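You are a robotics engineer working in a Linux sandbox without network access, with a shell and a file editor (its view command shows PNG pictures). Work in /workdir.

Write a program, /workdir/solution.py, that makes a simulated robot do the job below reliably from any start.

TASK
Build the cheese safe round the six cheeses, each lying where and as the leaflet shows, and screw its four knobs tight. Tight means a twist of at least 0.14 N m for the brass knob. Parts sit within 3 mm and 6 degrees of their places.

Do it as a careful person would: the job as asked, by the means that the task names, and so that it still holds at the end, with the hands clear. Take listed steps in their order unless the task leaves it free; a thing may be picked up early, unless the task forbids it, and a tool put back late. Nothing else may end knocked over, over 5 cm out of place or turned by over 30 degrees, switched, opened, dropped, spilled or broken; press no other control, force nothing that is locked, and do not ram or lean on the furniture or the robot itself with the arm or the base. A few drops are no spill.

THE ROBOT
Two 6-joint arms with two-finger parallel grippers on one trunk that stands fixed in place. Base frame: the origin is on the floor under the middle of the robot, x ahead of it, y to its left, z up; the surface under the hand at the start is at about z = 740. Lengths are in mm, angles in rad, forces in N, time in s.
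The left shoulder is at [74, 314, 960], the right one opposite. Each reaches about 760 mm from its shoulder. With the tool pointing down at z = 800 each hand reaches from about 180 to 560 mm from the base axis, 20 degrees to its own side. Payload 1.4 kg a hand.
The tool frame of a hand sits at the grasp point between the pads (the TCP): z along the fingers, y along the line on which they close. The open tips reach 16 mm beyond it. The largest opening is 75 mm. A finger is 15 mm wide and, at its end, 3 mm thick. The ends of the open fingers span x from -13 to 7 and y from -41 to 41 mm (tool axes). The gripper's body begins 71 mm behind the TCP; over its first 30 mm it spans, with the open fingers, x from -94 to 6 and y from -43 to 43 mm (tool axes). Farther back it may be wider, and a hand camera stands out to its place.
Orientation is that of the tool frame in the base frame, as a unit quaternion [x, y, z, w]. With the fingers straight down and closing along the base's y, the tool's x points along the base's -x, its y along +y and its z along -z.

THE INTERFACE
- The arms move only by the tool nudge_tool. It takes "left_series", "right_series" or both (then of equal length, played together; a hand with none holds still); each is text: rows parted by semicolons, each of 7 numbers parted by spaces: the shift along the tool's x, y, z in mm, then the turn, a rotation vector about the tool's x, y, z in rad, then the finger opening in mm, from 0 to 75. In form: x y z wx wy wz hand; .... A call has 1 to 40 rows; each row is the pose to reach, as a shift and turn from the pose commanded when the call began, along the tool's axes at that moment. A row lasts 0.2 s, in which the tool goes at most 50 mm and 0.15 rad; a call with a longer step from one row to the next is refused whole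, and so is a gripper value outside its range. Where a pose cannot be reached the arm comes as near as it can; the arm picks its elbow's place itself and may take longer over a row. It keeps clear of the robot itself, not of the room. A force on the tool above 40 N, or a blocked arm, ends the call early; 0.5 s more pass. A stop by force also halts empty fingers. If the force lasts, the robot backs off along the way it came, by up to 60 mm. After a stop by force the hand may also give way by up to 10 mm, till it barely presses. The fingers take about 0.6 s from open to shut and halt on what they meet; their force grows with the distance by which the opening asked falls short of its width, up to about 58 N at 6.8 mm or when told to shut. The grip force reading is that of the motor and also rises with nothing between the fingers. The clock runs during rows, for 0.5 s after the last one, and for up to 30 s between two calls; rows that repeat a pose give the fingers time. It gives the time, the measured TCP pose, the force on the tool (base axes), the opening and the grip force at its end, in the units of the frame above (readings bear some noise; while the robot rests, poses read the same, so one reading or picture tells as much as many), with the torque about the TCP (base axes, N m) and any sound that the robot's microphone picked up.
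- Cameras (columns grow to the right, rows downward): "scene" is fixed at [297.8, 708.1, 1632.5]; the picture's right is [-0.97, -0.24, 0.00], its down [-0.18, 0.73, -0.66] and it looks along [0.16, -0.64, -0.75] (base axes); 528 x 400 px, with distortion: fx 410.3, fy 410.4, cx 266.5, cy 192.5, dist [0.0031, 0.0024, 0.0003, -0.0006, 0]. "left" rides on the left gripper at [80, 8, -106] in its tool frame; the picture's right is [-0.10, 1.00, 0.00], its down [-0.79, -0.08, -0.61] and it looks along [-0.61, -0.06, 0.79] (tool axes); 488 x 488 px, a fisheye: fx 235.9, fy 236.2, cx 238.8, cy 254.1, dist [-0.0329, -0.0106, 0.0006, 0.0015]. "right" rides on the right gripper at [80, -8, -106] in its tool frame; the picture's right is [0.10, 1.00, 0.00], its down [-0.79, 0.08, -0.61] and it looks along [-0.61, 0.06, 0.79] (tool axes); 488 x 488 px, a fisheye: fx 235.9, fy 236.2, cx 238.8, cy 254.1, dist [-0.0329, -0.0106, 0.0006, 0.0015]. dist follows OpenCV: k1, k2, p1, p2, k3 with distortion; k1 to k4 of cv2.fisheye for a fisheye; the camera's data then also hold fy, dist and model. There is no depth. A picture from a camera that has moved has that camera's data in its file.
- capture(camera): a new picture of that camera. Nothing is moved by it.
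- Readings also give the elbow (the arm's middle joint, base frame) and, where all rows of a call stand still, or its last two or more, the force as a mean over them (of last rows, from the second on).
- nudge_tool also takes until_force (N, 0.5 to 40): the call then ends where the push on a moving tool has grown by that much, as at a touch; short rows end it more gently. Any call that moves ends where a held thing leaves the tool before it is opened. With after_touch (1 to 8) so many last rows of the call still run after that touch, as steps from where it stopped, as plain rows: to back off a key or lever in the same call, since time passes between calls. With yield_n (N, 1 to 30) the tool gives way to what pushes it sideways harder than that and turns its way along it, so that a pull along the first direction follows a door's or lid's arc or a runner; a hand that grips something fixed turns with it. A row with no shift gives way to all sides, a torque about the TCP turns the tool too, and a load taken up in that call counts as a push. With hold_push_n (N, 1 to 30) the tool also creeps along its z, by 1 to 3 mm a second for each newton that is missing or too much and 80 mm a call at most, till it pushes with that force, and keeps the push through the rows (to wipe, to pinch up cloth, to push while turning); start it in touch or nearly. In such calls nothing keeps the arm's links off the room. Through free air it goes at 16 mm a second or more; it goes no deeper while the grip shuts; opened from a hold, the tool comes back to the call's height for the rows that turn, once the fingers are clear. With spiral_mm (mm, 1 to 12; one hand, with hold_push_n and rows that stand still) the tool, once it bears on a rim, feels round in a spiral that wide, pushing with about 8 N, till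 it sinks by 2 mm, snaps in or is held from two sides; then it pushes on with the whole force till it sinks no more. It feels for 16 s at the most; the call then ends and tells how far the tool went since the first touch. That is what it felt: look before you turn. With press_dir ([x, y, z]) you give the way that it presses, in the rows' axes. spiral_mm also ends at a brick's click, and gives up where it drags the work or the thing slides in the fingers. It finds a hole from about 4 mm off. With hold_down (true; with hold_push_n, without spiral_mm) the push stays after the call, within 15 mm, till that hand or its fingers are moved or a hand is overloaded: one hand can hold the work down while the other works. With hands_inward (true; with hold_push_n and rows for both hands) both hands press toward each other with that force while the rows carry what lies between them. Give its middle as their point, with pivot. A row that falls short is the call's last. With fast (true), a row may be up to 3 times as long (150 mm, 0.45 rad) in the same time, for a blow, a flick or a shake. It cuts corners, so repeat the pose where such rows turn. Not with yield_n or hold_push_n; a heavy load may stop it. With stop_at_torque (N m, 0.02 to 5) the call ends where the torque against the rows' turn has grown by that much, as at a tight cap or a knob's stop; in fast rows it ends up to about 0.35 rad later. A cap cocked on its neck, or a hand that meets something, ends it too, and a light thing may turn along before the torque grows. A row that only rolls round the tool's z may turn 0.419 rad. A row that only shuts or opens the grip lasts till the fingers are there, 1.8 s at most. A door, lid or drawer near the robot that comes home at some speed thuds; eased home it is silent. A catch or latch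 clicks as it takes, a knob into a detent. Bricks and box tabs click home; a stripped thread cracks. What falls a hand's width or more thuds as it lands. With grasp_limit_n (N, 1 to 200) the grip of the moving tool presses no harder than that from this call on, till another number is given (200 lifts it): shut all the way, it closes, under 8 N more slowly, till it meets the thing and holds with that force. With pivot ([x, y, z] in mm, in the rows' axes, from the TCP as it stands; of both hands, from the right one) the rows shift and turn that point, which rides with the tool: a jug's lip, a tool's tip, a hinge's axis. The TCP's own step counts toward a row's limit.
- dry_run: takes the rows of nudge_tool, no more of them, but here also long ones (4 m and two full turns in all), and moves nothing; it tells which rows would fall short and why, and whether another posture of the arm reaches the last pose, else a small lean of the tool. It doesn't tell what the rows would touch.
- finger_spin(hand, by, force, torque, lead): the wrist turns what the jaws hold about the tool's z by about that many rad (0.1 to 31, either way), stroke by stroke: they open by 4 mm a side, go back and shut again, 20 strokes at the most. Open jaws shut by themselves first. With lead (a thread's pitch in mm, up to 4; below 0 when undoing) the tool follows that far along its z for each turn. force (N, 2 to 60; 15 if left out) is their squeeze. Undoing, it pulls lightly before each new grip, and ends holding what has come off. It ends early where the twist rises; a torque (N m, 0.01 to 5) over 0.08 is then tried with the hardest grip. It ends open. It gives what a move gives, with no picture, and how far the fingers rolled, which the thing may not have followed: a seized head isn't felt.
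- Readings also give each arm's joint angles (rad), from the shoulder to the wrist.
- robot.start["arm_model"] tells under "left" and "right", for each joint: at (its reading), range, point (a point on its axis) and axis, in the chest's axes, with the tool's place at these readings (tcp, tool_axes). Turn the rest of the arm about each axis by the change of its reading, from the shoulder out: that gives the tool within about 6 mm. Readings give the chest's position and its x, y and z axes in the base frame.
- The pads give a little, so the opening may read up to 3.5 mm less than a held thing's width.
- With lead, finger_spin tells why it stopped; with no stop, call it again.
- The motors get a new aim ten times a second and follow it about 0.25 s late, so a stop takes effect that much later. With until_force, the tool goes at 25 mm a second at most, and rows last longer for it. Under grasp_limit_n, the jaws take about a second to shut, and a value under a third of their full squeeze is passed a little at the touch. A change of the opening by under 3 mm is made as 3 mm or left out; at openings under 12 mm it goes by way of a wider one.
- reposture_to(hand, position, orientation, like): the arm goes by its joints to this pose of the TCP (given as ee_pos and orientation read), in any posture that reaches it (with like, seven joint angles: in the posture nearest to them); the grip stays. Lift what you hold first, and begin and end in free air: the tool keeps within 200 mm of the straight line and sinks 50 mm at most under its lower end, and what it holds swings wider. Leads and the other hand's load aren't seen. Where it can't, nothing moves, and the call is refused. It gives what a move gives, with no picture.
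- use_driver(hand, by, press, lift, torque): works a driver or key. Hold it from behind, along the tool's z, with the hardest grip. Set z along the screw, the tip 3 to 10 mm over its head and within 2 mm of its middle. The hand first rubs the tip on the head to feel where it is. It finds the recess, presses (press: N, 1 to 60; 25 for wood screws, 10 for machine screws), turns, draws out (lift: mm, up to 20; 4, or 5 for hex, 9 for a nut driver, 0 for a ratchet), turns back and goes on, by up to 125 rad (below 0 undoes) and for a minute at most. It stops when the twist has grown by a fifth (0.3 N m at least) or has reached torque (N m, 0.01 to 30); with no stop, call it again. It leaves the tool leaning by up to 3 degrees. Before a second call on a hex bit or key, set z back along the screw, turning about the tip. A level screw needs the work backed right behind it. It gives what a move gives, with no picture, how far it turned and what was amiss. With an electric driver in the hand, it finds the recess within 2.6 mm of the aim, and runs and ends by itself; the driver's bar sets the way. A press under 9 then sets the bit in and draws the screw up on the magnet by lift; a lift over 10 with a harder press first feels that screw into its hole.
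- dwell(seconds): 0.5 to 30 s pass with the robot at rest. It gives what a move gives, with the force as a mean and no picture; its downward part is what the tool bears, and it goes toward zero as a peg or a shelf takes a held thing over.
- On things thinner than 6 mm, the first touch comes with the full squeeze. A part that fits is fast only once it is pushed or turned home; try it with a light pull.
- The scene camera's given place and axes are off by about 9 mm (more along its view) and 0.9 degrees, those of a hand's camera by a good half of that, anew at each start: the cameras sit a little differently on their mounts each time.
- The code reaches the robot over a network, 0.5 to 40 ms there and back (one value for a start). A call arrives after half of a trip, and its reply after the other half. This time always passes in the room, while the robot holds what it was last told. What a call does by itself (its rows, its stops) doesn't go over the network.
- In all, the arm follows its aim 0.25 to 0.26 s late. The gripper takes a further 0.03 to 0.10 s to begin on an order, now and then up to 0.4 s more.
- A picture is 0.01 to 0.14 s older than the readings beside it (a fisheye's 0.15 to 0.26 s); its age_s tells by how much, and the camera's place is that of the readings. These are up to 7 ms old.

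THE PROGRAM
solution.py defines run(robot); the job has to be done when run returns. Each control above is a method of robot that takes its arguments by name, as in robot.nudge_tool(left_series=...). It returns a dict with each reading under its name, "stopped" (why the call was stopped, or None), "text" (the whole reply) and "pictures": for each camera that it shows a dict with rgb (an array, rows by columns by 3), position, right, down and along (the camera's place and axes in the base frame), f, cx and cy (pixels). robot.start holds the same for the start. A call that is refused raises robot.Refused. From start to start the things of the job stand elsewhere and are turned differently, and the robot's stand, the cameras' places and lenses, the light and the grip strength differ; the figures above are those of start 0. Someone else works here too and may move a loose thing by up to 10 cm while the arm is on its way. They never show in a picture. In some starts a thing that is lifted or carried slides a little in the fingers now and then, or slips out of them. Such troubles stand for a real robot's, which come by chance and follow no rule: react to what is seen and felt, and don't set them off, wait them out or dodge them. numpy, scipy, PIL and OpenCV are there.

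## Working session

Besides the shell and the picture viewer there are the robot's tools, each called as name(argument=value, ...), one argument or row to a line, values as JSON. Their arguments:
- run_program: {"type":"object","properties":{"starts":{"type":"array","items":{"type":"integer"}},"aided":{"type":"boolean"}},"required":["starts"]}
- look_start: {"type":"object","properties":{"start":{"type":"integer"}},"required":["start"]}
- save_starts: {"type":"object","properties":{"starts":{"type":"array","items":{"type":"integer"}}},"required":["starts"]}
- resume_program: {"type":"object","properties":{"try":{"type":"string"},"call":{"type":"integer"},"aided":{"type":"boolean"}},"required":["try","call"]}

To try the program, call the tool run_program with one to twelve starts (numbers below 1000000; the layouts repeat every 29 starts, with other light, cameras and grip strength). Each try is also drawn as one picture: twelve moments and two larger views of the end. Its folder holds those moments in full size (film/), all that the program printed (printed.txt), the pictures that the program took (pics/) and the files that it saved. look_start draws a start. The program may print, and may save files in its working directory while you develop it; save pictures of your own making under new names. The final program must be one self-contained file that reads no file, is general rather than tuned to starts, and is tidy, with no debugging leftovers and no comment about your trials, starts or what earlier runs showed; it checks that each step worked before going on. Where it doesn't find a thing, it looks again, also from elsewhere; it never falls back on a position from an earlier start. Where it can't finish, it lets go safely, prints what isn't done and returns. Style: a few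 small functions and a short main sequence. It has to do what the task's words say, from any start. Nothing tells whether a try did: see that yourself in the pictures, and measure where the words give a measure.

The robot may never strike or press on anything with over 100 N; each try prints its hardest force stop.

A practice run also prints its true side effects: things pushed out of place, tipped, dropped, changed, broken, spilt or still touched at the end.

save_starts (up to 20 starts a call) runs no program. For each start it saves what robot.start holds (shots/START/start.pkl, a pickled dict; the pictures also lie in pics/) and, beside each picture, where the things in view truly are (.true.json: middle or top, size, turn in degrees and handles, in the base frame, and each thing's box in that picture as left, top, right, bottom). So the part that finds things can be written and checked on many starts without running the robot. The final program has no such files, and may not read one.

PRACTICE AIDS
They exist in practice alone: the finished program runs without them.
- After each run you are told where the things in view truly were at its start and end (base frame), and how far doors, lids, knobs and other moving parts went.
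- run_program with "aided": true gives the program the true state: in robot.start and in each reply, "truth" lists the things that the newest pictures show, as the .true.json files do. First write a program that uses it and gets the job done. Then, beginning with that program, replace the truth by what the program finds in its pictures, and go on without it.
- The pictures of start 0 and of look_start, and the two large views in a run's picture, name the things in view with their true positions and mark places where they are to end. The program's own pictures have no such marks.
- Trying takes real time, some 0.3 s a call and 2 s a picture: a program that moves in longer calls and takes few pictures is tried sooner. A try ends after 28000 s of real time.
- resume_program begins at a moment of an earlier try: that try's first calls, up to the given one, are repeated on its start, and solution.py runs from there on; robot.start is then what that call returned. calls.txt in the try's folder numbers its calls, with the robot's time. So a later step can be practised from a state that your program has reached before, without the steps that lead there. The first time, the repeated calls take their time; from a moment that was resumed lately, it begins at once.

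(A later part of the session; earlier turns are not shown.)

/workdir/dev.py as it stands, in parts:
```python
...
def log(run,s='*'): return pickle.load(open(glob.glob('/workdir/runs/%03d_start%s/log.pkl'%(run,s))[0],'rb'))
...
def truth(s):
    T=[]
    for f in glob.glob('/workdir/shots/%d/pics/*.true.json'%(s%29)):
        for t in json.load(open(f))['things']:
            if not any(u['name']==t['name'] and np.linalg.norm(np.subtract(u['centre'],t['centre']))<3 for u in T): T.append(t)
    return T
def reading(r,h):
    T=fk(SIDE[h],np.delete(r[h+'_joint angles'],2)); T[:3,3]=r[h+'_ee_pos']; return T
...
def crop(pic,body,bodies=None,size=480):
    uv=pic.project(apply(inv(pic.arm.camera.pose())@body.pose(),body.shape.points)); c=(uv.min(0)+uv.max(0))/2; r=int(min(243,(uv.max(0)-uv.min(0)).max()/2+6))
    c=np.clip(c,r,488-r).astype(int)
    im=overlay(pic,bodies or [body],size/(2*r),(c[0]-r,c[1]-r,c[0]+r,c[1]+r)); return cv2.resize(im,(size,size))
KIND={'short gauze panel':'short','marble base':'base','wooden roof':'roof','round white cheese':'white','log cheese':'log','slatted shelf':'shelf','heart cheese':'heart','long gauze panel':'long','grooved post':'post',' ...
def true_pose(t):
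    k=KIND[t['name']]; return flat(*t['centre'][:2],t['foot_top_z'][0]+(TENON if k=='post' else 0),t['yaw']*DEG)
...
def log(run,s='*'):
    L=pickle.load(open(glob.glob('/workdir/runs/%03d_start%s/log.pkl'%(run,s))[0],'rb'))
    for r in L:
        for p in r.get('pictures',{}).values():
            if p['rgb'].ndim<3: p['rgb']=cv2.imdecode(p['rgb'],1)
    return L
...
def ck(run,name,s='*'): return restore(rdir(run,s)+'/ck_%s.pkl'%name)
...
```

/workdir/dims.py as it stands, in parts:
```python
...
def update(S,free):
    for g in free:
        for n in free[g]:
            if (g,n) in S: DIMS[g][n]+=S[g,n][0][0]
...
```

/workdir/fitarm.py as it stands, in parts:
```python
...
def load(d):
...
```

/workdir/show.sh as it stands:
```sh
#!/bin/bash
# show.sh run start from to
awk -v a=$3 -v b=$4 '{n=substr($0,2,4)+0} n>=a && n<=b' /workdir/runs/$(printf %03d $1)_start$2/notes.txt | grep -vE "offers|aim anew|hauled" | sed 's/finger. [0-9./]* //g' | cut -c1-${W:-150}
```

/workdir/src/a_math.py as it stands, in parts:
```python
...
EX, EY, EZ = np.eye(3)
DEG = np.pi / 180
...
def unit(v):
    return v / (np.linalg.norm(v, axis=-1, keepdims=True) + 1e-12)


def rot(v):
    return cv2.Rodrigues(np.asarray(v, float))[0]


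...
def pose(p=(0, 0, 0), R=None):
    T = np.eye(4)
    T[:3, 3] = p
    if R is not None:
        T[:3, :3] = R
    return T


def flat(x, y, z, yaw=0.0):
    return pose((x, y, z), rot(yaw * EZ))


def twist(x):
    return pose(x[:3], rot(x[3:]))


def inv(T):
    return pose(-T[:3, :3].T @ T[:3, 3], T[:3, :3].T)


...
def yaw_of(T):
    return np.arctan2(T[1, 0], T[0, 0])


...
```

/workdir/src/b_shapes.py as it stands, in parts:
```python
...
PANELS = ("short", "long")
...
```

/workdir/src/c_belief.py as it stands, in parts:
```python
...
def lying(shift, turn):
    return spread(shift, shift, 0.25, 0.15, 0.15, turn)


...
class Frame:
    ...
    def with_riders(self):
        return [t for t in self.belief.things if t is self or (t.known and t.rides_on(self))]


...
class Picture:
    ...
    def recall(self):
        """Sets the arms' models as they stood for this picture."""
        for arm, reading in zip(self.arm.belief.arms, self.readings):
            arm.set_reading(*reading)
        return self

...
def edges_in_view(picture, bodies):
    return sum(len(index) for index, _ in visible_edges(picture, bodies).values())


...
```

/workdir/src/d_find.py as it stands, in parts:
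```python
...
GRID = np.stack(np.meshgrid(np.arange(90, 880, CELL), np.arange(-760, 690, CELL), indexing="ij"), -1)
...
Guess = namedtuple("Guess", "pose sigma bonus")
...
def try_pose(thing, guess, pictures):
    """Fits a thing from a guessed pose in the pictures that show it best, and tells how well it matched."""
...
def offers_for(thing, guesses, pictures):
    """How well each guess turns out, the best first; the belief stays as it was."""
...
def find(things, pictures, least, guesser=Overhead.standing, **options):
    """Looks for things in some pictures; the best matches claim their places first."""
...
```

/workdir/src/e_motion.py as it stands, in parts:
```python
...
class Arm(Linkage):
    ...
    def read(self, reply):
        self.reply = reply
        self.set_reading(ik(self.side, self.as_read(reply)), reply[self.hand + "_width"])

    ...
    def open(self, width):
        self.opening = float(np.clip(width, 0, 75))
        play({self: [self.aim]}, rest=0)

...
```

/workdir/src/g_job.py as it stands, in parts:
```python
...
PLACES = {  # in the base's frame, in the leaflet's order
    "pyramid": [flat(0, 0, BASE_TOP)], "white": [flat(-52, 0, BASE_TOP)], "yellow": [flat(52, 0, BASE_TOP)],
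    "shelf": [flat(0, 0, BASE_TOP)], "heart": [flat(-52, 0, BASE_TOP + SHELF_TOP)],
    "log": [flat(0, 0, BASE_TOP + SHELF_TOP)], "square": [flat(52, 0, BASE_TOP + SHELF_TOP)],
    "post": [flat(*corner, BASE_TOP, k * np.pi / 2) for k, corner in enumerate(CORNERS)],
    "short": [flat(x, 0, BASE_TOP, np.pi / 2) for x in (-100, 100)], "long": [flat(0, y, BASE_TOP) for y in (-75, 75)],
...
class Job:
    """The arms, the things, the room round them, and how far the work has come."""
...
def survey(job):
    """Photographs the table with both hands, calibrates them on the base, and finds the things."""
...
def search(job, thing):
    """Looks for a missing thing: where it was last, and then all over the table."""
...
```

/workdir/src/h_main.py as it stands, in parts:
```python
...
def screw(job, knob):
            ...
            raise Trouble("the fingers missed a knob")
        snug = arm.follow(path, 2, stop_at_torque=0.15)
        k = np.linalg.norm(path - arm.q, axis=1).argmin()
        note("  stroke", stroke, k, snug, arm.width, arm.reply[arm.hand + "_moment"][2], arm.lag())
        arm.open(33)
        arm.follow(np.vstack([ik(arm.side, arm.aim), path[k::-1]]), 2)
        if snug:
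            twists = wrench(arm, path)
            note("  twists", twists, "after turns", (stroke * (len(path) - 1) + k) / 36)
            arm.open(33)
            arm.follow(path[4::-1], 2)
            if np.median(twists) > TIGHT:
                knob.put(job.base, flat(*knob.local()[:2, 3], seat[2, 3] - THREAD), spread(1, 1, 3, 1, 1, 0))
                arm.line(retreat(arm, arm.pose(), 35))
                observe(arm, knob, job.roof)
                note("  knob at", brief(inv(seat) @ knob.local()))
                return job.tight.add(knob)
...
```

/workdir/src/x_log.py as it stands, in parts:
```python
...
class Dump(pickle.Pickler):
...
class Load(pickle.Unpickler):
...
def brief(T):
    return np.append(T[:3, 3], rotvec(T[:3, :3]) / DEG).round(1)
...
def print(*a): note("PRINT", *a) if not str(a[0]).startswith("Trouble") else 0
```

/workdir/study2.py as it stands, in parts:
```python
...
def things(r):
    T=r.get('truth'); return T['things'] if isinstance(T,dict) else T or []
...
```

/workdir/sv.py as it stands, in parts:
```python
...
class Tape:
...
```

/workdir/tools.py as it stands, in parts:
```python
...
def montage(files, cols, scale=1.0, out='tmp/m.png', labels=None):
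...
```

View /workdir/tmp/m.png

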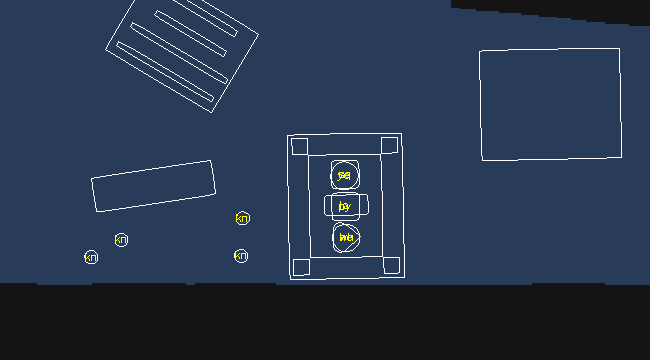

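```bash
cd /workdir && export OMP_NUM_THREADS=1 && cat sv.py | head -30 && cat > tmp/t2.py <<'E'
import sys; sys.path.insert(0,'/workdir')
from sv import *
import dev, gzip
class Done(Exception): pass
for run,sts in ((44,(21,1,2,3,4,6,7,8,9,10,11,14)),(43,(12,15)),(42,(0,23))):
  for st in sts:
    f0=dev.find
    def f(things,pictures,least,*a,**k):
        if things and things[0].kind=='post rack':
            for arm in job.arms: arm.robot=None
            with gzip.open('tmp/sv_%d.pkl'%st,'wb',1) as o: Dump(o).dump((job,pictures))
            raise Done
        return f0(things,pictures,least,*a,**k)
    dev.find=f; job=Job(Tape(run,st))
    try: survey(job)
    except Done: pass
    dev.find=f0
E
time python tmp/t2.py; cat > tmp/t3.py <<'E'
import sys; sys.path.insert(0,'/workdir')
from dev import *
import gzip
for st in (21,1,2,3,4,6,7,8,9,10,11,14,12,15,0,23):
    job,P=Load(gzip.open('tmp/sv_%d.pkl'%st)).load(); out=[]
    for rack,k in ((job.things[3],('post',)),(job.rack,PANELS)):
        Q=[true_pose(t) for t in truth(st) if KIND[t['name']] in k]; find([rack],P,.5); T=rack.pose(); ok=np.cos(yaw_of(T)-yaw_of(Q[0]))>0; rack.known=False
        m=[offers_for(rack,[Guess(T@flat(0,0,0,a),lying(3,5),0)],P)[0].match for a in (0,np.pi)]; try_pose(rack,Guess(T,lying(3,5),0),P)
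        out.append((bool(ok),np.round(m,2)))
    print(st,*out)
E
time python tmp/t3.py
```

```text
"""Offline survey from a run's logged calls: python sv.py run starts"""
from dev import *
import study2
class Tape:
    class Refused(Exception): pass
    def __init__(s,run,st):
        s.start=start(st%29) if st<29 else None
        s.L=log(run,st); s.P={r['n']:f for r,last,f in study2.pictures(run,st)}; s.k=0; s.n=0
    def nudge_tool(s,**kw):
        r=s.L[s.k]; s.k+=1; s.n=s.k; assert r['call']=='nudge_tool'; return r
    def capture(s,camera):
        r=s.L[s.k]; s.k+=1; s.n=s.k; return {'pictures':{camera:study2.load(s.P[r['n']])}}
def pictures(run,st):
    job=Job(Tape(run,st)); sweep(job.left, parking(job.left))
    right,left=list(overview(job.right)),list(overview(job.left)); return job,right,left
if __name__=='__main__':
    import dev
    for st in map(int,sys.argv[2].split(',')):
        job,right,left=pictures(int(sys.argv[1]),st)
        for own in (right,left):
            m=best_fit(own[0].recall(), own[0].arm.parts, 12, 0.8); a=own[0].arm
            print(st,a.hand,'fingers',round(m,2),job.belief.mean[a.camera.index]/spread(1,1,1,1,1,1))
21 (True, array([0.73, 0.68])) (False, array([0.56, 0.51]))
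1 (True, array([0.69, 0.62])) (True, array([0.61, 0.53]))
2 (True, array([0.76, 0.66])) (True, array([0.79, 0.63]))
3 (True, array([0.7 , 0.65])) (True, array([0.8 , 0.65]))
4 (True, array([0.73, 0.64])) (True, array([0.79, 0.61]))
6 (True, array([0.76, 0.7 ])) (True, array([0.79, 0.63]))
7 (True, array([0.7, 0.6])) (True, array([0.72, 0.6 ]))
8 (True, array([0.72, 0.63])) (True, array([0.8 , 0.61]))
9 (True, array([0.71, 0.65])) (True, array([0.67, 0.63]))
10 (True, array([0.72, 0.66])) (True, array([0.79, 0.62]))
11 (True, array([0.66, 0.6 ])) (True, array([0.81, 0.63]))
14 (True, array([0.69, 0.63])) (True, array([0.78, 0.6 ]))
12 (True, array([0.75, 0.69])) (True, array([0.8 , 0.65]))
15 (True, array([0.71, 0.65])) (True, array([0.76, 0.6 ]))
0 (True, array([0.68, 0.64])) (True, array([0.8 , 0.64]))
23 (True, array([0.73, 0.68])) (True, array([0.68, 0.39]))
real	3m15.529s
user	3m15.884s
sys	0m1.340s

real	6m5.544s
user	6m6.659s
sys	0m1.479s
```

```bash
cd /workdir && export OMP_NUM_THREADS=1 && cat > tmp/t3.py <<'E'
import sys; sys.path.insert(0,'/workdir')
from dev import *
import gzip, dev
ims=[]
for st in (21,1,9):
    job,P=Load(gzip.open('tmp/sv_%d.pkl'%st)).load(); find([job.things[3]],P,.5); rack=job.rack
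    Q=[true_pose(t) for t in truth(st) if KIND[t['name']] in PANELS]; Tt=flat(*np.mean(Q,0)[:2,3]+(job.base.pose()-true_pose([t for t in truth(st) if 'base' in t['name']][0]))[:2,3],740,yaw_of(Q[0]))
    of=dev.offers_for
    def o2(*a):
        r=of(*a); print(' ',*['%s>%s %.2f |'%(brief(inv(Tt)@o.guess.pose)[[0,1,5]].round(),brief(inv(Tt)@o.pose)[[0,1,5]].round(),o.match) for o in r[:4]]); return r
    dev.offers_for=o2; o2(rack,[Guess(Tt,lying(3,5),0)],P); find([rack],P,.5); dev.offers_for=of
    w=[edges_in_view(p.recall(),rack.with_riders())/np.linalg.norm(p.arm.camera.pose()[:3,3]-Tt[:3,3])**2 for p in P]
    ims+=[crop(P[np.argmax(w)].recall(),rack.with_riders()[3],rack.with_riders(),420)]
montage(ims,3)
E
python tmp/t3.py | sed 's/  */ /g; s/\. / /g;s/\.\]/]/g'
```

```text
 [0 0 0]>[-1 0 0] 0.75 |
 [ -5 -11 -179]>[ -0 -16 -180] 0.48 | [ -29 -11 -179]>[ -31 -6 -177] 0.40 | [ 30 18 -87]>[ 30 28 -87] 0.30 | [ 34 -5 -91]>[ 31 4 -87] 0.25 |
 [ -31 -6 -177]>[ -34 -1 -180] 0.55 | [ -0 -16 0]>[ 1 -18 0] 0.49 | [ -0 -16 -180]>[ 0 -20 -180] 0.47 | [-31 -6 3]>[-33 -3 0] 0.48 |
 [ -34 -1 -180]>[ -34 1 -180] 0.56 | [-33 -3 0]>[-32 -1 1] 0.51 | [ 1 -18 0]>[ 0 -17 0] 0.45 | [ 0 -20 -180]>[ 1 -20 -180] 0.37 |
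 [0 0 0]>[-1 -2 0] 0.72 |
 [ -25 -12 -179]>[ -24 -7 -179] 0.54 | [ -4 -14 -179]>[ -4 -18 -179] 0.38 | [ 31 15 -91]>[ 27 24 -92] 0.26 | [ 29 -9 -91]>[ 27 -8 -94] 0.20 |
 [ -4 -18 1]>[-3 -9 1] 0.60 | [ -24 -7 -179]>[ -23 -6 -180] 0.55 | [-24 -7 1]>[-19 -4 -0] 0.50 | [ -4 -18 -179]>[ -2 -17 -179] 0.35 |
 [-3 -9 1]>[-2 -3 0] 0.69 | [-19 -4 -0]>[-16 -4 0] 0.59 | [ -23 -6 -180]>[ -23 -5 -180] 0.55 | [ -2 -17 -179]>[ -3 -19 -179] 0.34 |
 [0 0 0]>[-1 -1 0] 0.77 |
 [ -3 -12 -179]>[ -2 -17 -180] 0.46 | [ -24 -10 -179]>[ -22 -6 -176] 0.48 | [ -45 -11 -179]>[ -38 -10 -174] 0.41 | [ 32 17 -91]>[ 29 34 -90] 0.25 |
 [ -2 -17 0]>[ -1 -16 1] 0.60 | [ -22 -6 -176]>[ -21 -3 -180] 0.58 | [-22 -6 4]>[-21 -4 0] 0.55 | [ -38 -10 -174]>[ -35 -5 -177] 0.50 |
 [ -1 -16 1]>[ -0 -16 1] 0.60 | [-21 -4 0]>[-18 -4 -0] 0.58 | [ -21 -3 -180]>[ -21 -2 -180] 0.58 | [ -35 -5 -177]>[ -30 -3 -180] 0.57 |
```

View /workdir/tmp/m.png

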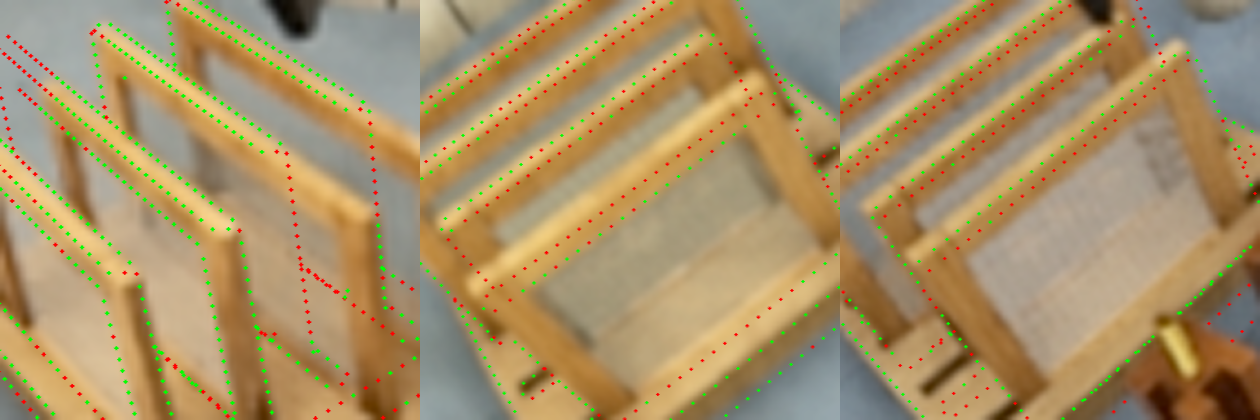

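```bash
cd /workdir && for s in 1 2 4 6 7 9 10 11; do echo "== $s"; grep -E "twists|knob at" runs/044_start$s/notes.txt | sed 's/^.\{12\}//; s/after turns/@/; s/twists//; s/knob at \[\s*\(\S*\)\s*\(\S*\)\s*\(\S*\).*/z\3 |/' | tr -d '\n' | sed 's/  */ /g; s/0\././g'; echo; done; W=170 ./show.sh 44 9 168 192 | grep -v see
```

```text
== 1
 [.11, .21, .26] @ 6.06 z-6.3 | [.33, .2, .35] @ 6.03 z-5. | [.3, .3, .13] @ 6.03 z-5. | [.22, .31, .28] @ 6.06 z-6.8 |
== 2
 [.38, .38, .2] @ 6.06 z-4.4 | [.18, .35, .26] @ 6.03 z-5.5 | [.3, .33, .29] @ 6.03 z-5.8 | [.15, .26, .22] @ 6.03 z-5.5 |
== 4
 [.41, .3, .19] @ 6.03 z-4.8 | [.4, .36, .27] @ 6.03 z-4.1 | [.29, .32, .43] @ 6.03 z-5.7 | [.29, .39, .39] @ 6.03 z-4.9 |
== 6
 [.29, .31, .38] @ 6.03 z-5.9 | [.31, .41, .19] @ 6.03 z-4.4 | [.2, .36, .3] @ 6.03 z-6. | [.35, .31, .14] @ 6.06 z-5.2 |
== 7
 [.17, .32, .35] @ 6.06 z-7.2 | [.16, .15, .17] @ 5.94 [.25, .34, .29] @ 6.0 z-6. | [.31, .27, .42] @ 6.06 z-6.9 | [.3, .24, .44] @ 6.03 z-5.8 |
== 9
 [.15, .27, .23] @ 6.06 z-4.8 | [.28, .22, .35] @ 6.03 z-4.5 | [.27, .1, .29] @ 6.03 z-5.3 | [.19, .18, .21] @ 6.06 [.09, .21, .17] @ 6.25 [.14, .34, .19] @ 6.67 [.16, .19, .24] @ 7.08 [.13, .24, .17] @ 7.5 [.17, .23, .19] @ 7.92 [.24, .25, .16] @ 8.33 z-5.3 |
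== 10
 [.29, .3, .33] @ 6.06 z-5.9 | [.29, .25, .32] @ 6.03 z-5.2 | [.17, .32, .26] @ 6.06 z-5.7 | [.34, .26, .09] @ 6.0 z-5.3 |
== 11
 [.25, .18, .29] @ 6.06 z-5.5 | [.25, .38, .19] @ 6.03 z-5.1 | [.32, .34, .34] @ 6.06 z-5.2 | [.16, .08, .19] @ 5.78 [.23, .29, .33] @ 5.83 z-5.8 |
[ 169   338]   moved [11.7 -0.1 -0.2 -0.1  0.   2.7]
[ 171   340]   moved [ 1.9 -1.3 -0.1  0.  -0.2 -2.1]
[ 175   346]   at grasp [ 0.8 -0.1  2.  -0.3  0.3  0. ] lag [-3.26 -1.02 -5.03]
[ 176   347]   grip 45.6 4.4 [-3.11 -0.79 -5.25]
[ 179   350]   in hand [-5.81 -0.33  2.41  0.02  0.   -0.51] lag [2.13 0.27 4.25] 45.6 4.3
[ 181   356] trouble the white has slid too far in the fingers
[ 184   359] trouble the white has slid too far in the fingers
[ 185   361] TROUBLE the white has slid too far in the fingers
[ 186   362] PUT DOWN white [ 447. -676.  740.    0.    0.    0.]
```

```bash
cd /workdir && export OMP_NUM_THREADS=1 && cat > insp.py <<'E'
"""true errors of the loose things after placement, against the believed ones; pecks per part"""
exec(open('/workdir/dev.py').read())
import re
run=int(sys.argv[1])
for d in sorted(glob.glob('/workdir/runs/%03d_start*'%run)):
    s=int(d.split('start')[-1]); L={r['n']:r for r in log(run,s)}; out=[]; pk=[]
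    for line in open(d+'/notes.txt'):
        if 'PICK' in line: pk.append([line.split('PICK ')[1][:2],0])
        if '  try' in line: pk[-1][1]+=1
        if 'inspected' in line:
            n=int(line[1:5]); T={}
            for m in range(n-60,n+1):
                for t in L.get(m,{}).get('truth',[]): T[KIND.get(t['name'])]=t
            k,v,miss=re.search(r'inspected (\w+) \[(.*?)\] (\S+)',line).groups(); e=''
            if k in T and 'base' in T:
                B=T['base']; p=rot(-B['yaw']*DEG*EZ)@(np.array(T[k]['centre'])-B['centre']); e='/%.1f'%np.linalg.norm(abs(p[:2])-abs(PLACES[k][0][:2,3]))
            out.append('%s %.1f%s'%(k[:2],float(miss),e))
    print(s,', '.join(out[:12]),'|',' '.join('%s%d'%tuple(p) for p in pk if p[1]>1))
E
python insp.py 44
```

```text
1 py 1.6/2.2, wh 0.4/0.4, ye 1.0/0.9, sh 0.5/0.0, he 0.5/0.6, lo 1.1/1.4, sq 1.4 | po2 lo3 kn2 kn6
10 py 1.2/2.2, wh 1.2/2.0, ye 0.3/0.3, sh 0.4/1.4, he 1.9/2.0, lo 1.9/2.2, sq 0.6/473.8 | po2 po2
11 py 2.0/2.0, wh 1.2/1.0, ye 0.8/0.1, sh 0.7/1.0, he 1.4/1.4, lo 1.2/1.4, sq 0.8 | po3
14  | 
2 py 1.9/1.4, wh 1.5/0.9, ye 0.8/0.9, sh 1.1/1.4, he 1.1/0.6, lo 2.0/2.2, sq 0.8 | po2 po8
21 py 3.2/3.2, wh 2.9/2.0, ye 2.1/2.3, py 1.4/1.0, wh 1.0/0.9, sh 0.7/1.0, he 0.5/1.0, lo 1.6/2.2, sq 1.1, sh 0.7/1.0, he 0.6/1.0, lo 1.8/2.2 | po2 po2
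3 py 2.3/3.0, wh 2.8/2.0, ye 1.5/1.0, wh 0.6/0.0, sh 0.7/1.0, he 1.1/1.0, lo 0.6/0.0, sq 1.8 | po3 po3
4 py 2.4/2.0, wh 1.3/1.4, ye 0.7/0.1, py 1.1/1.4, sh 1.2/2.2, he 1.4/1.5, lo 2.2/2.0, sq 1.5 | kn16 kn2 kn2
6 py 1.7/1.0, wh 0.7/0.1, ye 1.7/2.2, sh 1.1/1.0, he 1.4/1.1, lo 2.8/3.0, sq 0.9, lo 0.9/1.0 | po2 lo2 kn2
7 py 1.9/1.4, wh 0.2/1.0, ye 0.2/0.0, sh 0.7/0.0, he 1.0/1.0, lo 1.3/1.0, sq 0.6 | po3 sh2
8  | 
9 py 1.9/1.0, wh 1.2/1.0, ye 0.8/0.1, sh 0.9/1.0, he 1.3/1.0, lo 2.0/1.0, sq 0.9 | po2 po3 kn2
```

```bash
cd /workdir && export OMP_NUM_THREADS=1 && cat > bias.py <<'E'
exec(open('/workdir/dev.py').read())
import re
rows={}
vec=lambda s: np.array(s.split(),float)
for run in sys.argv[1:]:
  for d in sorted(glob.glob('/workdir/runs/%03d_start*'%int(run))):
    last={}; s=d.split('start')[-1]
    for line in open(d+'/notes.txt'):
        if ' site ' in line: byaw=vec(re.search(r'site \[(.*?)\]',line)[1])[5]
        if 'PICK' in line: k,_,h=line.split('PICK ')[1].split()[:3]; gy=vec(re.search(r'-> \[(.*?)\]',line)[1])[5]; last[k]=dict(h=h[0],gy=gy)
        if 'in hand' in line: last[k]['ih']=vec(re.search(r'hand \[(.*?)\]',line)[1])
        if '  down' in line: a,l,t=map(vec,re.findall(r'\[(.*?)\]',line[12:])); last[k].update(down=a,lag=l,tool=t)
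        if 'left at' in line: last[k]['left']=vec(re.search(r'at \[(.*?)\]',line)[1])
        if 'inspected' in line:
            k2,v=re.search(r'inspected (\w+) \[(.*?)\]',line).groups(); r=last.pop(k2,None)
            if r and 'tool' in r:
                e=np.append(vec(v)[:2]-PLACES[k2][0][:2,3],0); e=rot((byaw-r['gy'])*DEG*EZ)@e-r['down'][:3]*(1,1,0); R=rot(r['tool'][3:]*DEG); x=unit(R[:,0]*(1,1,0)); y=unit(R[:,1]*(1,1,0))
                rows.setdefault(k2,[]).append((s+r['h'],np.arcsin(-R[2,0])/DEG,e@x,e@y,r['down'][:3]@x,r['down'][:3]@y,r['ih'][0],r['down'][2],r['lag'][2]))
for k,R in rows.items():
    A=np.array([r[1:] for r in R]); print(k,'mean(tilt,ex,ey,dx,dy,inhand,dz,lag)',A.mean(0).round(1),'sd',A.std(0).round(1)); print('   ',' '.join('%s:%d,%.1f,%.1f'%r[:4] for r in R)) if os.environ.get('V') else 0
E
V=1 python bias.py 44 | sed 's/  */ /g'; W=150 ./show.sh 44 9 1000 1078 | grep -E "SCREW|stroke" | sed -n '1,3p;12,30p'
```

```text
pyramid mean(tilt,ex,ey,dx,dy,inhand,dz,lag) [18.3 1.3 0. -0. -0.1 -1.1 0.2 -1.2] sd [5.7 0.7 0.6 0.3 0.3 0.7 0.3 0.3]
 1r:9,1.2,-0.3 10l:19,1.4,-0.6 11r:30,2.0,-0.1 2r:9,1.0,-0.4 21r:19,2.4,1.3 21r:20,0.7,0.3 3r:19,2.0,-0.1 4r:20,2.3,-0.1 4r:20,0.1,0.1 6r:9,0.6,0.7 7r:20,0.9,-1.0 9r:20,1.5,0.7
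white mean(tilt,ex,ey,dx,dy,inhand,dz,lag) [26.7 0.7 0. -0.1 -0.1 -0.9 0.2 -0.9] sd [9.5 0.9 0.6 0.4 0.4 1. 0.7 1. ]
 1l:20,1.0,0.0 10l:45,-0.1,-1.1 11l:45,-0.7,0.3 2r:19,1.0,0.6 21l:30,2.6,-0.6 21r:19,0.9,0.7 3r:19,2.4,-0.9 3r:29,-0.2,-0.3 4l:19,-0.0,0.8 6l:19,0.5,-0.2 7l:19,0.5,0.7 9r:30,0.9,0.0
yellow mean(tilt,ex,ey,dx,dy,inhand,dz,lag) [18.8 0.6 0.5 -0.3 -0.1 -0.5 -0.2 -0.9] sd [8.2 0.8 0.5 0.3 0.3 0.5 0.3 0.6]
 1r:20,1.0,0.5 10r:20,0.5,0.5 11l:19,0.5,0.2 2l:19,1.2,0.3 21r:9,1.7,1.7 3l:29,2.0,0.9 4r:0,-0.2,0.3 6r:20,-0.4,0.9 7r:29,0.7,0.0 9r:19,-0.6,-0.1
shelf mean(tilt,ex,ey,dx,dy,inhand,dz,lag) [19.2 -0. -0.1 -0.2 0.2 -0.4 0.1 -0.8] sd [2.9 0.5 0.4 0.2 0.4 0.6 0.4 0.5]
 1r:19,-0.1,-0.3 10r:20,-0.0,0.0 11r:20,-0.5,0.4 2r:10,-0.4,-0.2 21r:20,0.2,0.4 3r:19,-0.3,-0.4 4r:20,1.1,-0.8 6r:19,-0.5,0.3 7r:20,0.7,0.3 9r:20,-0.3,-0.3
heart mean(tilt,ex,ey,dx,dy,inhand,dz,lag) [16. 0.4 -0.3 0.1 0.1 -0.5 -0. -1.1] sd [4.7 0.5 0.6 0.5 0.4 0.8 0.4 0.6]
 1r:10,-0.0,0.4 10r:19,1.2,-0.9 11r:20,0.2,-0.8 2r:9,-0.6,0.7 21r:10,-0.1,-0.8 3r:19,0.7,-0.5 4r:10,0.4,-0.3 6r:19,0.6,-0.5 7r:19,0.7,-1.2 9r:19,0.6,0.4
log mean(tilt,ex,ey,dx,dy,inhand,dz,lag) [20.5 0.6 -0.3 0.1 -0.1 -0.6 -0.2 -0.6] sd [5.3 0.9 0.6 0.4 0.4 1. 0.5 0.7]
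 1r:19,0.0,-0.3 10r:34,0.6,-1.6 11l:20,1.0,-0.5 2l:9,-1.2,-0.5 21r:19,0.6,-1.2 3l:20,0.2,0.5 4l:20,0.4,0.3 6l:20,2.6,0.1 6r:19,0.9,0.1 7l:20,0.6,0.3 9r:20,1.0,0.0
square mean(tilt,ex,ey,dx,dy,inhand,dz,lag) [21.8 -0.2 0.1 -0. 0.1 -0.9 0.1 -0.7] sd [6.4 0.7 0.3 0.4 0.5 0.9 0.3 0.7]
 1l:20,0.2,-0.4 10l:19,0.1,-0.1 11l:19,1.1,0.7 2r:19,-1.2,0.2 21r:19,-0.6,0.6 3r:19,-0.3,-0.1 4l:8,0.0,0.2 6l:30,0.3,-0.3 7l:30,0.4,-0.0 9r:30,-1.5,-0.0
[1001  1869] SCREW right 150 30.0
[1009  1893]   stroke 0 15 False 21.2 0.03 [ 1.77 -1.96 -0.43]
[1013  1903]   stroke 1 15 False 21.2 0.0 [ 1.17 -1.75  1.18]
[1049  1994]   stroke 10 15 False 21.2 -0.02 [ 0.79 -1.09 -0.42]
[1053  2004]   stroke 11 15 False 20.8 0.02 [ 0.71 -0.9  -0.32]
[1057  2014]   stroke 12 15 False 20.8 0.03 [ 1.1  -2.25  0.12]
[1061  2024]   stroke 13 15 False 21.2 -0.02 [ 0.71 -1.67 -0.28]
[1066  2034]   stroke 14 8 True 20.8 -0.02 [-0.2  0.3  0.3]
[1078  2051]   stroke 15 0 True 21.2 0.03 [ 0.  -0.  -0.2]
```

```bash
cd /workdir && f(){ awk -v s="$2" -v k=$3 '/PICK/{if(n==k){print b; exit} b="";n=0} /  try/{n++} /PICK|in hand|try|->|home|left at/{b=b"\n"$0}' runs/044_start$1/notes.txt | sed 's/^\(.\{5\}\).\{7\}/\1/; s/  */ /g' | cut -c1-90; }; f 4 kn 16 | head -22;  f 4 kn 16 | tail -6; f 1 kn 6; f 2 po 8 | sed -n '1,9p;16,22p'
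```

```text
[ 700 PICK knob 1.92 right tilt 19.95 w 22.0 [ 362.4 -635. ] 0.05 -> [ 415.2 -179.5 890.5 
[ 708 in hand [ 0.15 0.03 -0.29 0.11 0.61 -0.16] lag [ 0.5 -1.29 1.49] 20.8 42.0
[ 715 try 0 0 [-0.5 -0.2 8.6 -0.4 -0. 0.2]
[ 717 -> [-2. 0.4 5.1 -0. 0.9 0.2] [-3.34 0.15 -4.76]
[ 721 try 0 0 [ 0.1 -0.1 9.1 -0. 0.1 0. ]
[ 723 -> [-2. 2.3 6. 0.5 0.8 -0.1] [-2.56 -0.34 -5.13]
[ 726 try 1.3 0.0 [-0.8 1.3 8.1 -0.1 -0.1 -0. ]
[ 728 -> [-3.8 4.3 5.5 -0.6 -0.3 -0.1] [-2.9 -0.76 -5.42]
[ 732 try 0.65 1.13 [-1. -0.1 7.9 0.1 -0.3 0.2]
[ 734 -> [-4.5 3.1 5.4 -0.6 -0.2 0.1] [-3.13 0.22 -4.78]
[ 738 try -0.65 1.13 [-0.2 -0.7 7.9 -0. -0.1 -0.3]
[ 740 -> [-4.4 1.3 5.6 -0.5 -0.1 -0.3] [-3.48 -1.28 -4.99]
[ 744 try -1.3 0.0 [ 0.2 -0.4 8.6 0. 0.2 -0.2]
[ 746 -> [-5.4 3.3 4.9 0.2 0.5 0.2] [-5.82 -1.92 -5.9 ]
[ 750 try -0.65 -1.13 [ 1.3 0.3 7.6 0.1 0.2 -0. ]
[ 752 -> [-5.1 4.1 5.6 0.9 1.4 -0. ] [-4.08 -1.1 -4.96]
[ 756 try 0.65 -1.13 [-0.1 1.4 9.3 -0. 0.1 0.2]
[ 758 -> [-3.9 4.5 5.8 0.6 0.8 0.4] [-4.31 -1.3 -5.28]
[ 762 try 2.6 0.0 [-1.6 3.3 8.9 0. 0.1 0. ]
[ 764 -> [-6.5 7.7 5.8 1.1 1.1 -0.1] [-4.77 -0.97 -4.98]
[ 768 try 2.1 1.53 [-1.7 1.6 8.6 0.1 -0.1 -0. ]
[ 795 try -2.1 -1.53 [ 2.1 -1. 8.5 0.1 0.1 -0.1]
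[ 797 -> [ 0.5 -0.3 2.6 0.4 0. 0.3] [2.08 0.75 0.67]
[ 800 try -0.8 -2.47 [ 2.6 0.2 8.6 -0.1 -0. -0. ]
[ 802 -> [-0.3 1.5 2.2 0.3 0.5 0.1] [-1.09 -0.36 -0.95]
[ 805 home [-1.6 1.2 0.9 -0.2 -0. 0.2] [-1.72 -0.1 -3.74]
[ 808 left at [-0.6 0.3 0.6 0.2 -1. 0. ]

[ 378 PICK post 3.41 left tilt 40.05 w 26.0 [347.6 279. ] 0.23 -> [ 305.9 -228.9 764.5 0. 
[ 389 in hand [-0.69 -0.04 0.46 0.38 -0.56 -0.12] lag [0.67 0.34 1.29] 25.5 32.5
[ 395 try 0 0 [-0.4 -0.3 17.7 -0. 0. -0. ]
[ 397 -> [ 0.1 -0.8 12.2 -0.4 -0. -0.2] [ 1.78 -0.55 -0.53]
[ 398 try 0 0 [-0.1 0.2 17.5 -0.1 0.1 -0.2]
[ 400 -> [ 0. -0.6 13.1 -0.3 -0. -0.3] [ 1.98 -0.35 -0.72]
[ 404 try 1.3 0.0 [ 2. 0.2 17.7 -0. -0. -0. ]
[ 406 -> [ 0.7 -2.4 13.6 -0.3 0.2 -0. ] [ 2.38 0.66 -4.29]
[ 427 try -0.65 -1.13 [-1.2 -0.4 17.4 0.1 0. -0.2]
[ 429 -> [-0.7 -1.8 11.3 0.7 -0.1 -0.1] [ 0.78 0.03 -1.21]
[ 433 try 0.65 -1.13 [-0.5 0.5 15.6 0.3 0.1 -0.1]
[ 435 -> [-0.9 -0.8 9.9 0.5 -0.2 -0.1] [ 0.71 -0.87 -0.66]
[ 441 home [-0.7 -0.8 0.5 1. -0.3 -0. ] [ 0.58 -0.17 -2.61]
[ 444 left at [-0.5 -0.4 -0. 0.1 0. 0.5]
```

```bash
cd /workdir && for s in 1 2 11 15; do awk '/PICK/{w=($0~/w 13/); if(w)p=$0} w&&/at grasp/{print substr(p,13,70); print substr($0,13)} w&&/  grip/{print substr($0,13)}' runs/043_start$s/notes.txt | tr -d '\n' | sed 's/PICK/\n/g; s/  */ /g'; done; echo; grep -h -A1 "EXP DROP \(short\|long\)" runs/043_*/notes.txt | grep DROP | cut -c13-90
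```

```text
 
 long 28.61 left tilt 0.0 w 13 [550.7 117.2] 90.31 -> [573. 416. at grasp [-0.9 -0. 3.6 0.3 -0.3 0. ] lag [ 1. -1.09 -13.93] grip 0.0 3.7 [ 1.3 -1.57 -13.84] 
 long 30.73 right tilt -25.0 w 13 [551.4 115.5] 91.02 -> [ 468. - at grasp [-2.5 -1.5 2.3 0.4 -0.8 0.1] lag [ -2.53 -4.53 -10.84] grip 0.0 37.0 [ -1.94 -5.96 -11.33] 
 long 37.12 left tilt -4.99 w 13 [557.9 119.7] 86.55 -> [531. 416 at grasp [-1.6 0.4 2.9 -0.1 0. 0.1] lag [ 2.71 -1.18 -11.89] grip 0.0 2.7 [ -2.15 -4.42 -11.16] 
 short 24.39 right tilt 20.0 w 13 [497.8 86.8] 89.74 -> [ 384. - at grasp [ 0. -0.3 1.3 0. -0.1 -0.1] lag [ 0.83 -2.08 -4.47] grip 0.0 23.6 [-2.45 -5.23 -2.98] 
 short 26.4 left tilt 4.92 w 13 [496.8 87.9] 100.1 -> [468. 374. at grasp [ 0.2 -1.2 1.8 0.4 -0.2 -0.1] lag [-0.69 -1.54 -9.89] grip 0.0 17.3 [ 1.5 0.16 -10.78] 
 short 31.82 right tilt 29.27 w 13 [495.7 92.7] 102.04 -> [ 405. at grasp [ 1.2 -0.2 1.2 -0. 0.3 0.1] lag [ 1.51 2.28 -6.95] grip 0.0 9.1 [-1.89 -0.94 -6.54] 
 short 32.8 left tilt 43.82 w 13 [502.4 95.4] 101.7 -> [636. 353 at grasp [ 3.6 -0.9 -0.7 0.3 0.6 -0.2] lag [-4.65 3.56 -7.69] grip 0.0 7.0 [-7.13 3.47 -8.57] 
 short 35.62 right tilt 29.12 w 13 [507.8 94.2] 103.24 -> [ 384. at grasp [ 1.2 -0.6 1.5 0. 0.2 0.1] lag [ 0.85 0.74 -7.37] grip 0.0 12.0 [-3.73 -3.41 -6.7 ] 
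 short 34.19 right tilt 4.91 w 13 [511.9 102. ] 100.7 -> [ 363. - at grasp [-0.9 -3.2 1.6 0.7 -0.2 0.1] lag [ -1.11 -4.05 -10.42] grip 0.3 1.7 [ -3.98 -8.84 -10.89] 
 short 31.1 right tilt 0.0 w 13 [508.3 110.9] 101.1 -> [ 342. -67 at grasp [-0.3 -0.2 -1.7 -0.1 -0.1 -0.1] lag [2.48 0.72 0.37] grip 0.0 4.4 [1. 0.44 1.64] 
 short 32.11 left tilt 27.15 w 13 [503.4 110.4] 114.11 -> [636. 3 at grasp [ 0.7 -2.5 0.3 0.8 0.1 -0.4] lag [-1.97 -4.41 -7.34] grip 0.0 41.5 [-5.73 -1.82 -7.2 ] 
 short 16.93 left tilt 0.0 w 13 [442.4 10.6] 84.9 -> [ 321. -214 at grasp [-1.7 -0.4 2.5 0.3 -0.7 0.3] lag [ -2.1 -3.72 -10.42] grip 0.0 24.0 [-5.97 -1.28 -9.18] 
 short 17.22 right tilt -0.0 w 13 [438.6 7.9] 85.25 -> [ 573. - at grasp [-1. 0.6 2.1 -0.3 -0.6 -0.1] lag [-2.72 2.38 -8.06] grip 0.6 0.1 [-3.94 3.97 -6.9 ] 
 short 23.96 left tilt 25.0 w 13 [432.4 1.2] 90.59 -> [ 321. -1 at grasp [ 0.6 1.3 -1.4 -0.2 0.3 0.4] lag [ 4.07 -0.29 -0.72] grip 0.0 0.0 [ 0.5 0.5 -0.32] 
 long 18.52 right tilt 0.0 w 13 [555.5 19.8] 85.3 -> [ 405. -676 at grasp [-0.6 0.4 3.1 -0. -0.3 0.1] lag [ -0.69 0.16 -13.66] grip 0.0 3.2 [ -7.4 -3.77 -13.11] 
 long 20.43 right tilt -0.0 w 13 [556.6 22.8] 85.59 -> [ 468. -6 at grasp [-1.3 -1. 1.8 -0.2 -0.5 -0.1] lag [ 0.07 5.86 -7.59] grip 0.0 21.4 [-4.17 3.72 -6.75] 
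 long 21.57 left tilt 9.97 w 13 [551.9 20.9] 85.46 -> [615. 374. at grasp [-0.8 0.3 2.7 0.4 -0. 0.2] lag [ 0.58 -3.51 -10.35] grip 0.0 11.6 [-4.49 -6.12 -9.72] 
 long 23.4 right tilt -0.0 w 13 [550. 19.5] 86.33 -> [ 468. -67 at grasp [-1.9 0.3 1.9 -0.4 -0.5 -0.2] lag [-3.8 4.82 -7.82] grip 0.0 13.7 [-6.76 2.97 -7.12] 
 long 25.35 left tilt 9.98 w 13 [547.9 19.3] 86.41 -> [615. 374. at grasp [-1.4 -0. 2.8 0.1 -0.3 0.3] lag [ 0.86 -4.15 -10.25] grip 0.0 14.2 [-3.62 -6.17 -9.41] 
 long 26.29 right tilt 29.94 w 13 [545.7 17.4] 86.56 -> [ 510. - at grasp [ 0.3 0.1 1.2 -0.2 -0.3 0.1] lag [-2.15 2.35 -5.3 ] grip 0.0 15.0 [-7.78 -0.6 -4.91]
 EXP DROP long [547.3 104.  813.3  -0.1   0.3 -66.6]
 EXP DROP short [ 433.9   -2.4  788.5    0.6   -0.4 -105.5]
 EXP DROP short [526.7 191.2 803.7  -0.1   0.4 -71.8]
 EXP DROP long [476.1 201.1 872.5  -0.3   0.4 -73.7]
 EXP DROP long [455.  -23.2 865.7  -0.4   0.3 -66.1]
 EXP DROP short [438.3  15.4 867.4  -0.4   0.4 -74.2]
 EXP DROP long [473.1 107.8 878.7  -0.4   0.6 -82.2]
 EXP DROP short [505.4  25.6 850.7  -0.4  -0.4 -96.9]
 EXP DROP long [ 506.4  149.   852.3   -0.4    0.5 -120.9]
 EXP DROP long [527.3  61.4 855.6  -0.2   0.3 -78.2]
```

```bash
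cd /workdir && export OMP_NUM_THREADS=1 && cat > tmp/t1.py <<'E'
import sys; sys.path.insert(0,'/workdir')
from dev import *
for s,n,h,land in ((8,37,'right',(394,-374)),(6,119,'right',(466,-247)),(10,97,'right',(504,-166)),(3,499,'left',(340,166))):
    L={r['n']:r for r in log(44,s)}; m=n-1
    while 'left_width' not in L[m]: m-=1
    T0=reading(L[m],h); A=np.array([T0@twist(np.array(r.split(),float)[:6]) for r in L[n]['args'][h+'_series'].split(';')]); T=reading(L[n],h)
    k=np.linalg.norm((A-T)[:,:3,3],axis=1).argmin(); print(s,L[n]['stopped'][:18],'of',len(A),'at',k+1,'dist to landing',np.linalg.norm(A[max(k-5,0):k+1,:2,3]-land,axis=1).round(),A[k-2,:3,3].round())
job=ck(44,'based',3); print(GRID[job.table][:,0].min())
E
python tmp/t1.py
```

```text
8 stopped in row 25  of 38 at 24 dist to landing [66. 45. 28. 24. 38. 57.] [ 418. -380.  837.]
6 stopped in row 7 ( of 20 at 7 dist to landing [ 12.   5.  26.  52.  82. 116.] [ 471. -298.  840.]
10 stopped in row 11  of 24 at 10 dist to landing [140. 114.  83.  50.  15.  30.] [ 497. -117.  834.]
3 stopped in row 26  of 37 at 26 dist to landing [46. 48. 52. 56. 61. 65.] [346. 110. 896.]
276.0
```

```bash
cd /workdir && wc -l src/*.py && cat go.sh build.sh && cat ed.py && ls
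```

```text
   154 src/a_math.py
   198 src/b_shapes.py
   349 src/c_belief.py
   238 src/d_find.py
   155 src/e_motion.py
   224 src/f_plan.py
   533 src/g_job.py
   550 src/h_main.py
    17 src/x2.py
    32 src/x3.py
    18 src/x4.py
    71 src/x_log.py
  2539 total
#!/bin/bash
# usage: go.sh experiment [run checkpoint [start]]
cd /workdir; ./build.sh $1 >/dev/null
if [ -n "$2" ]; then d=$(ls -d runs/$(printf %03d $2)_start${4:-*}); echo "{\"load\": \"/workdir/$d/ck_$3.pkl\"}" > tmp/conf.json; echo $d $(grep "CHECKPOINT $3\$" $d/notes.txt); else echo '{}' > tmp/conf.json; fi
#!/bin/bash
# usage: build.sh [experiment file]
cd /workdir
if [ -n "$1" ]; then cat src/[a-h]_*.py src/x_log.py src/$1.py > solution.py; else cat src/[a-h]_*.py > solution.py; fi
python -c "import ast;ast.parse(open('solution.py').read())"; wc -l solution.py
def sub(f,*pairs):
    f='/workdir/src/'+[x for x in __import__('os').listdir('/workdir/src') if x.startswith(f)][0]; s=open(f).read()
    for a,b in zip(pairs[::2],pairs[1::2]):
        assert a in s,(f,a); s=s.replace(a,b)
    open(f,'w').write(s)
def cut(f,a,b,new):
    f='/workdir/src/'+[x for x in __import__('os').listdir('/workdir/src') if x.startswith(f)][0]; s=open(f).read()
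    i=s.index(a); j=s.index(b,i) if b else len(s); open(f,'w').write(s[:i]+new+s[j:])
ba.py
bias.py
boot.py
build.sh
det.py
dev.py
dev0.py
dims.py
ed.py
ev.py
fake.py
fake2.py
fit2.py
fit3.py
fit4.py
fit5.py
fitarm.py
go.sh
insp.py
kin.py
lay.py
mon.sh
moved.py
ms.py
old
pics
rep.sh
rp.py
runs
shots
show.sh
solution.py
src
start0
study.py
study2.py
sv.py
sv2.py
tmp
tools.py
z.py
```

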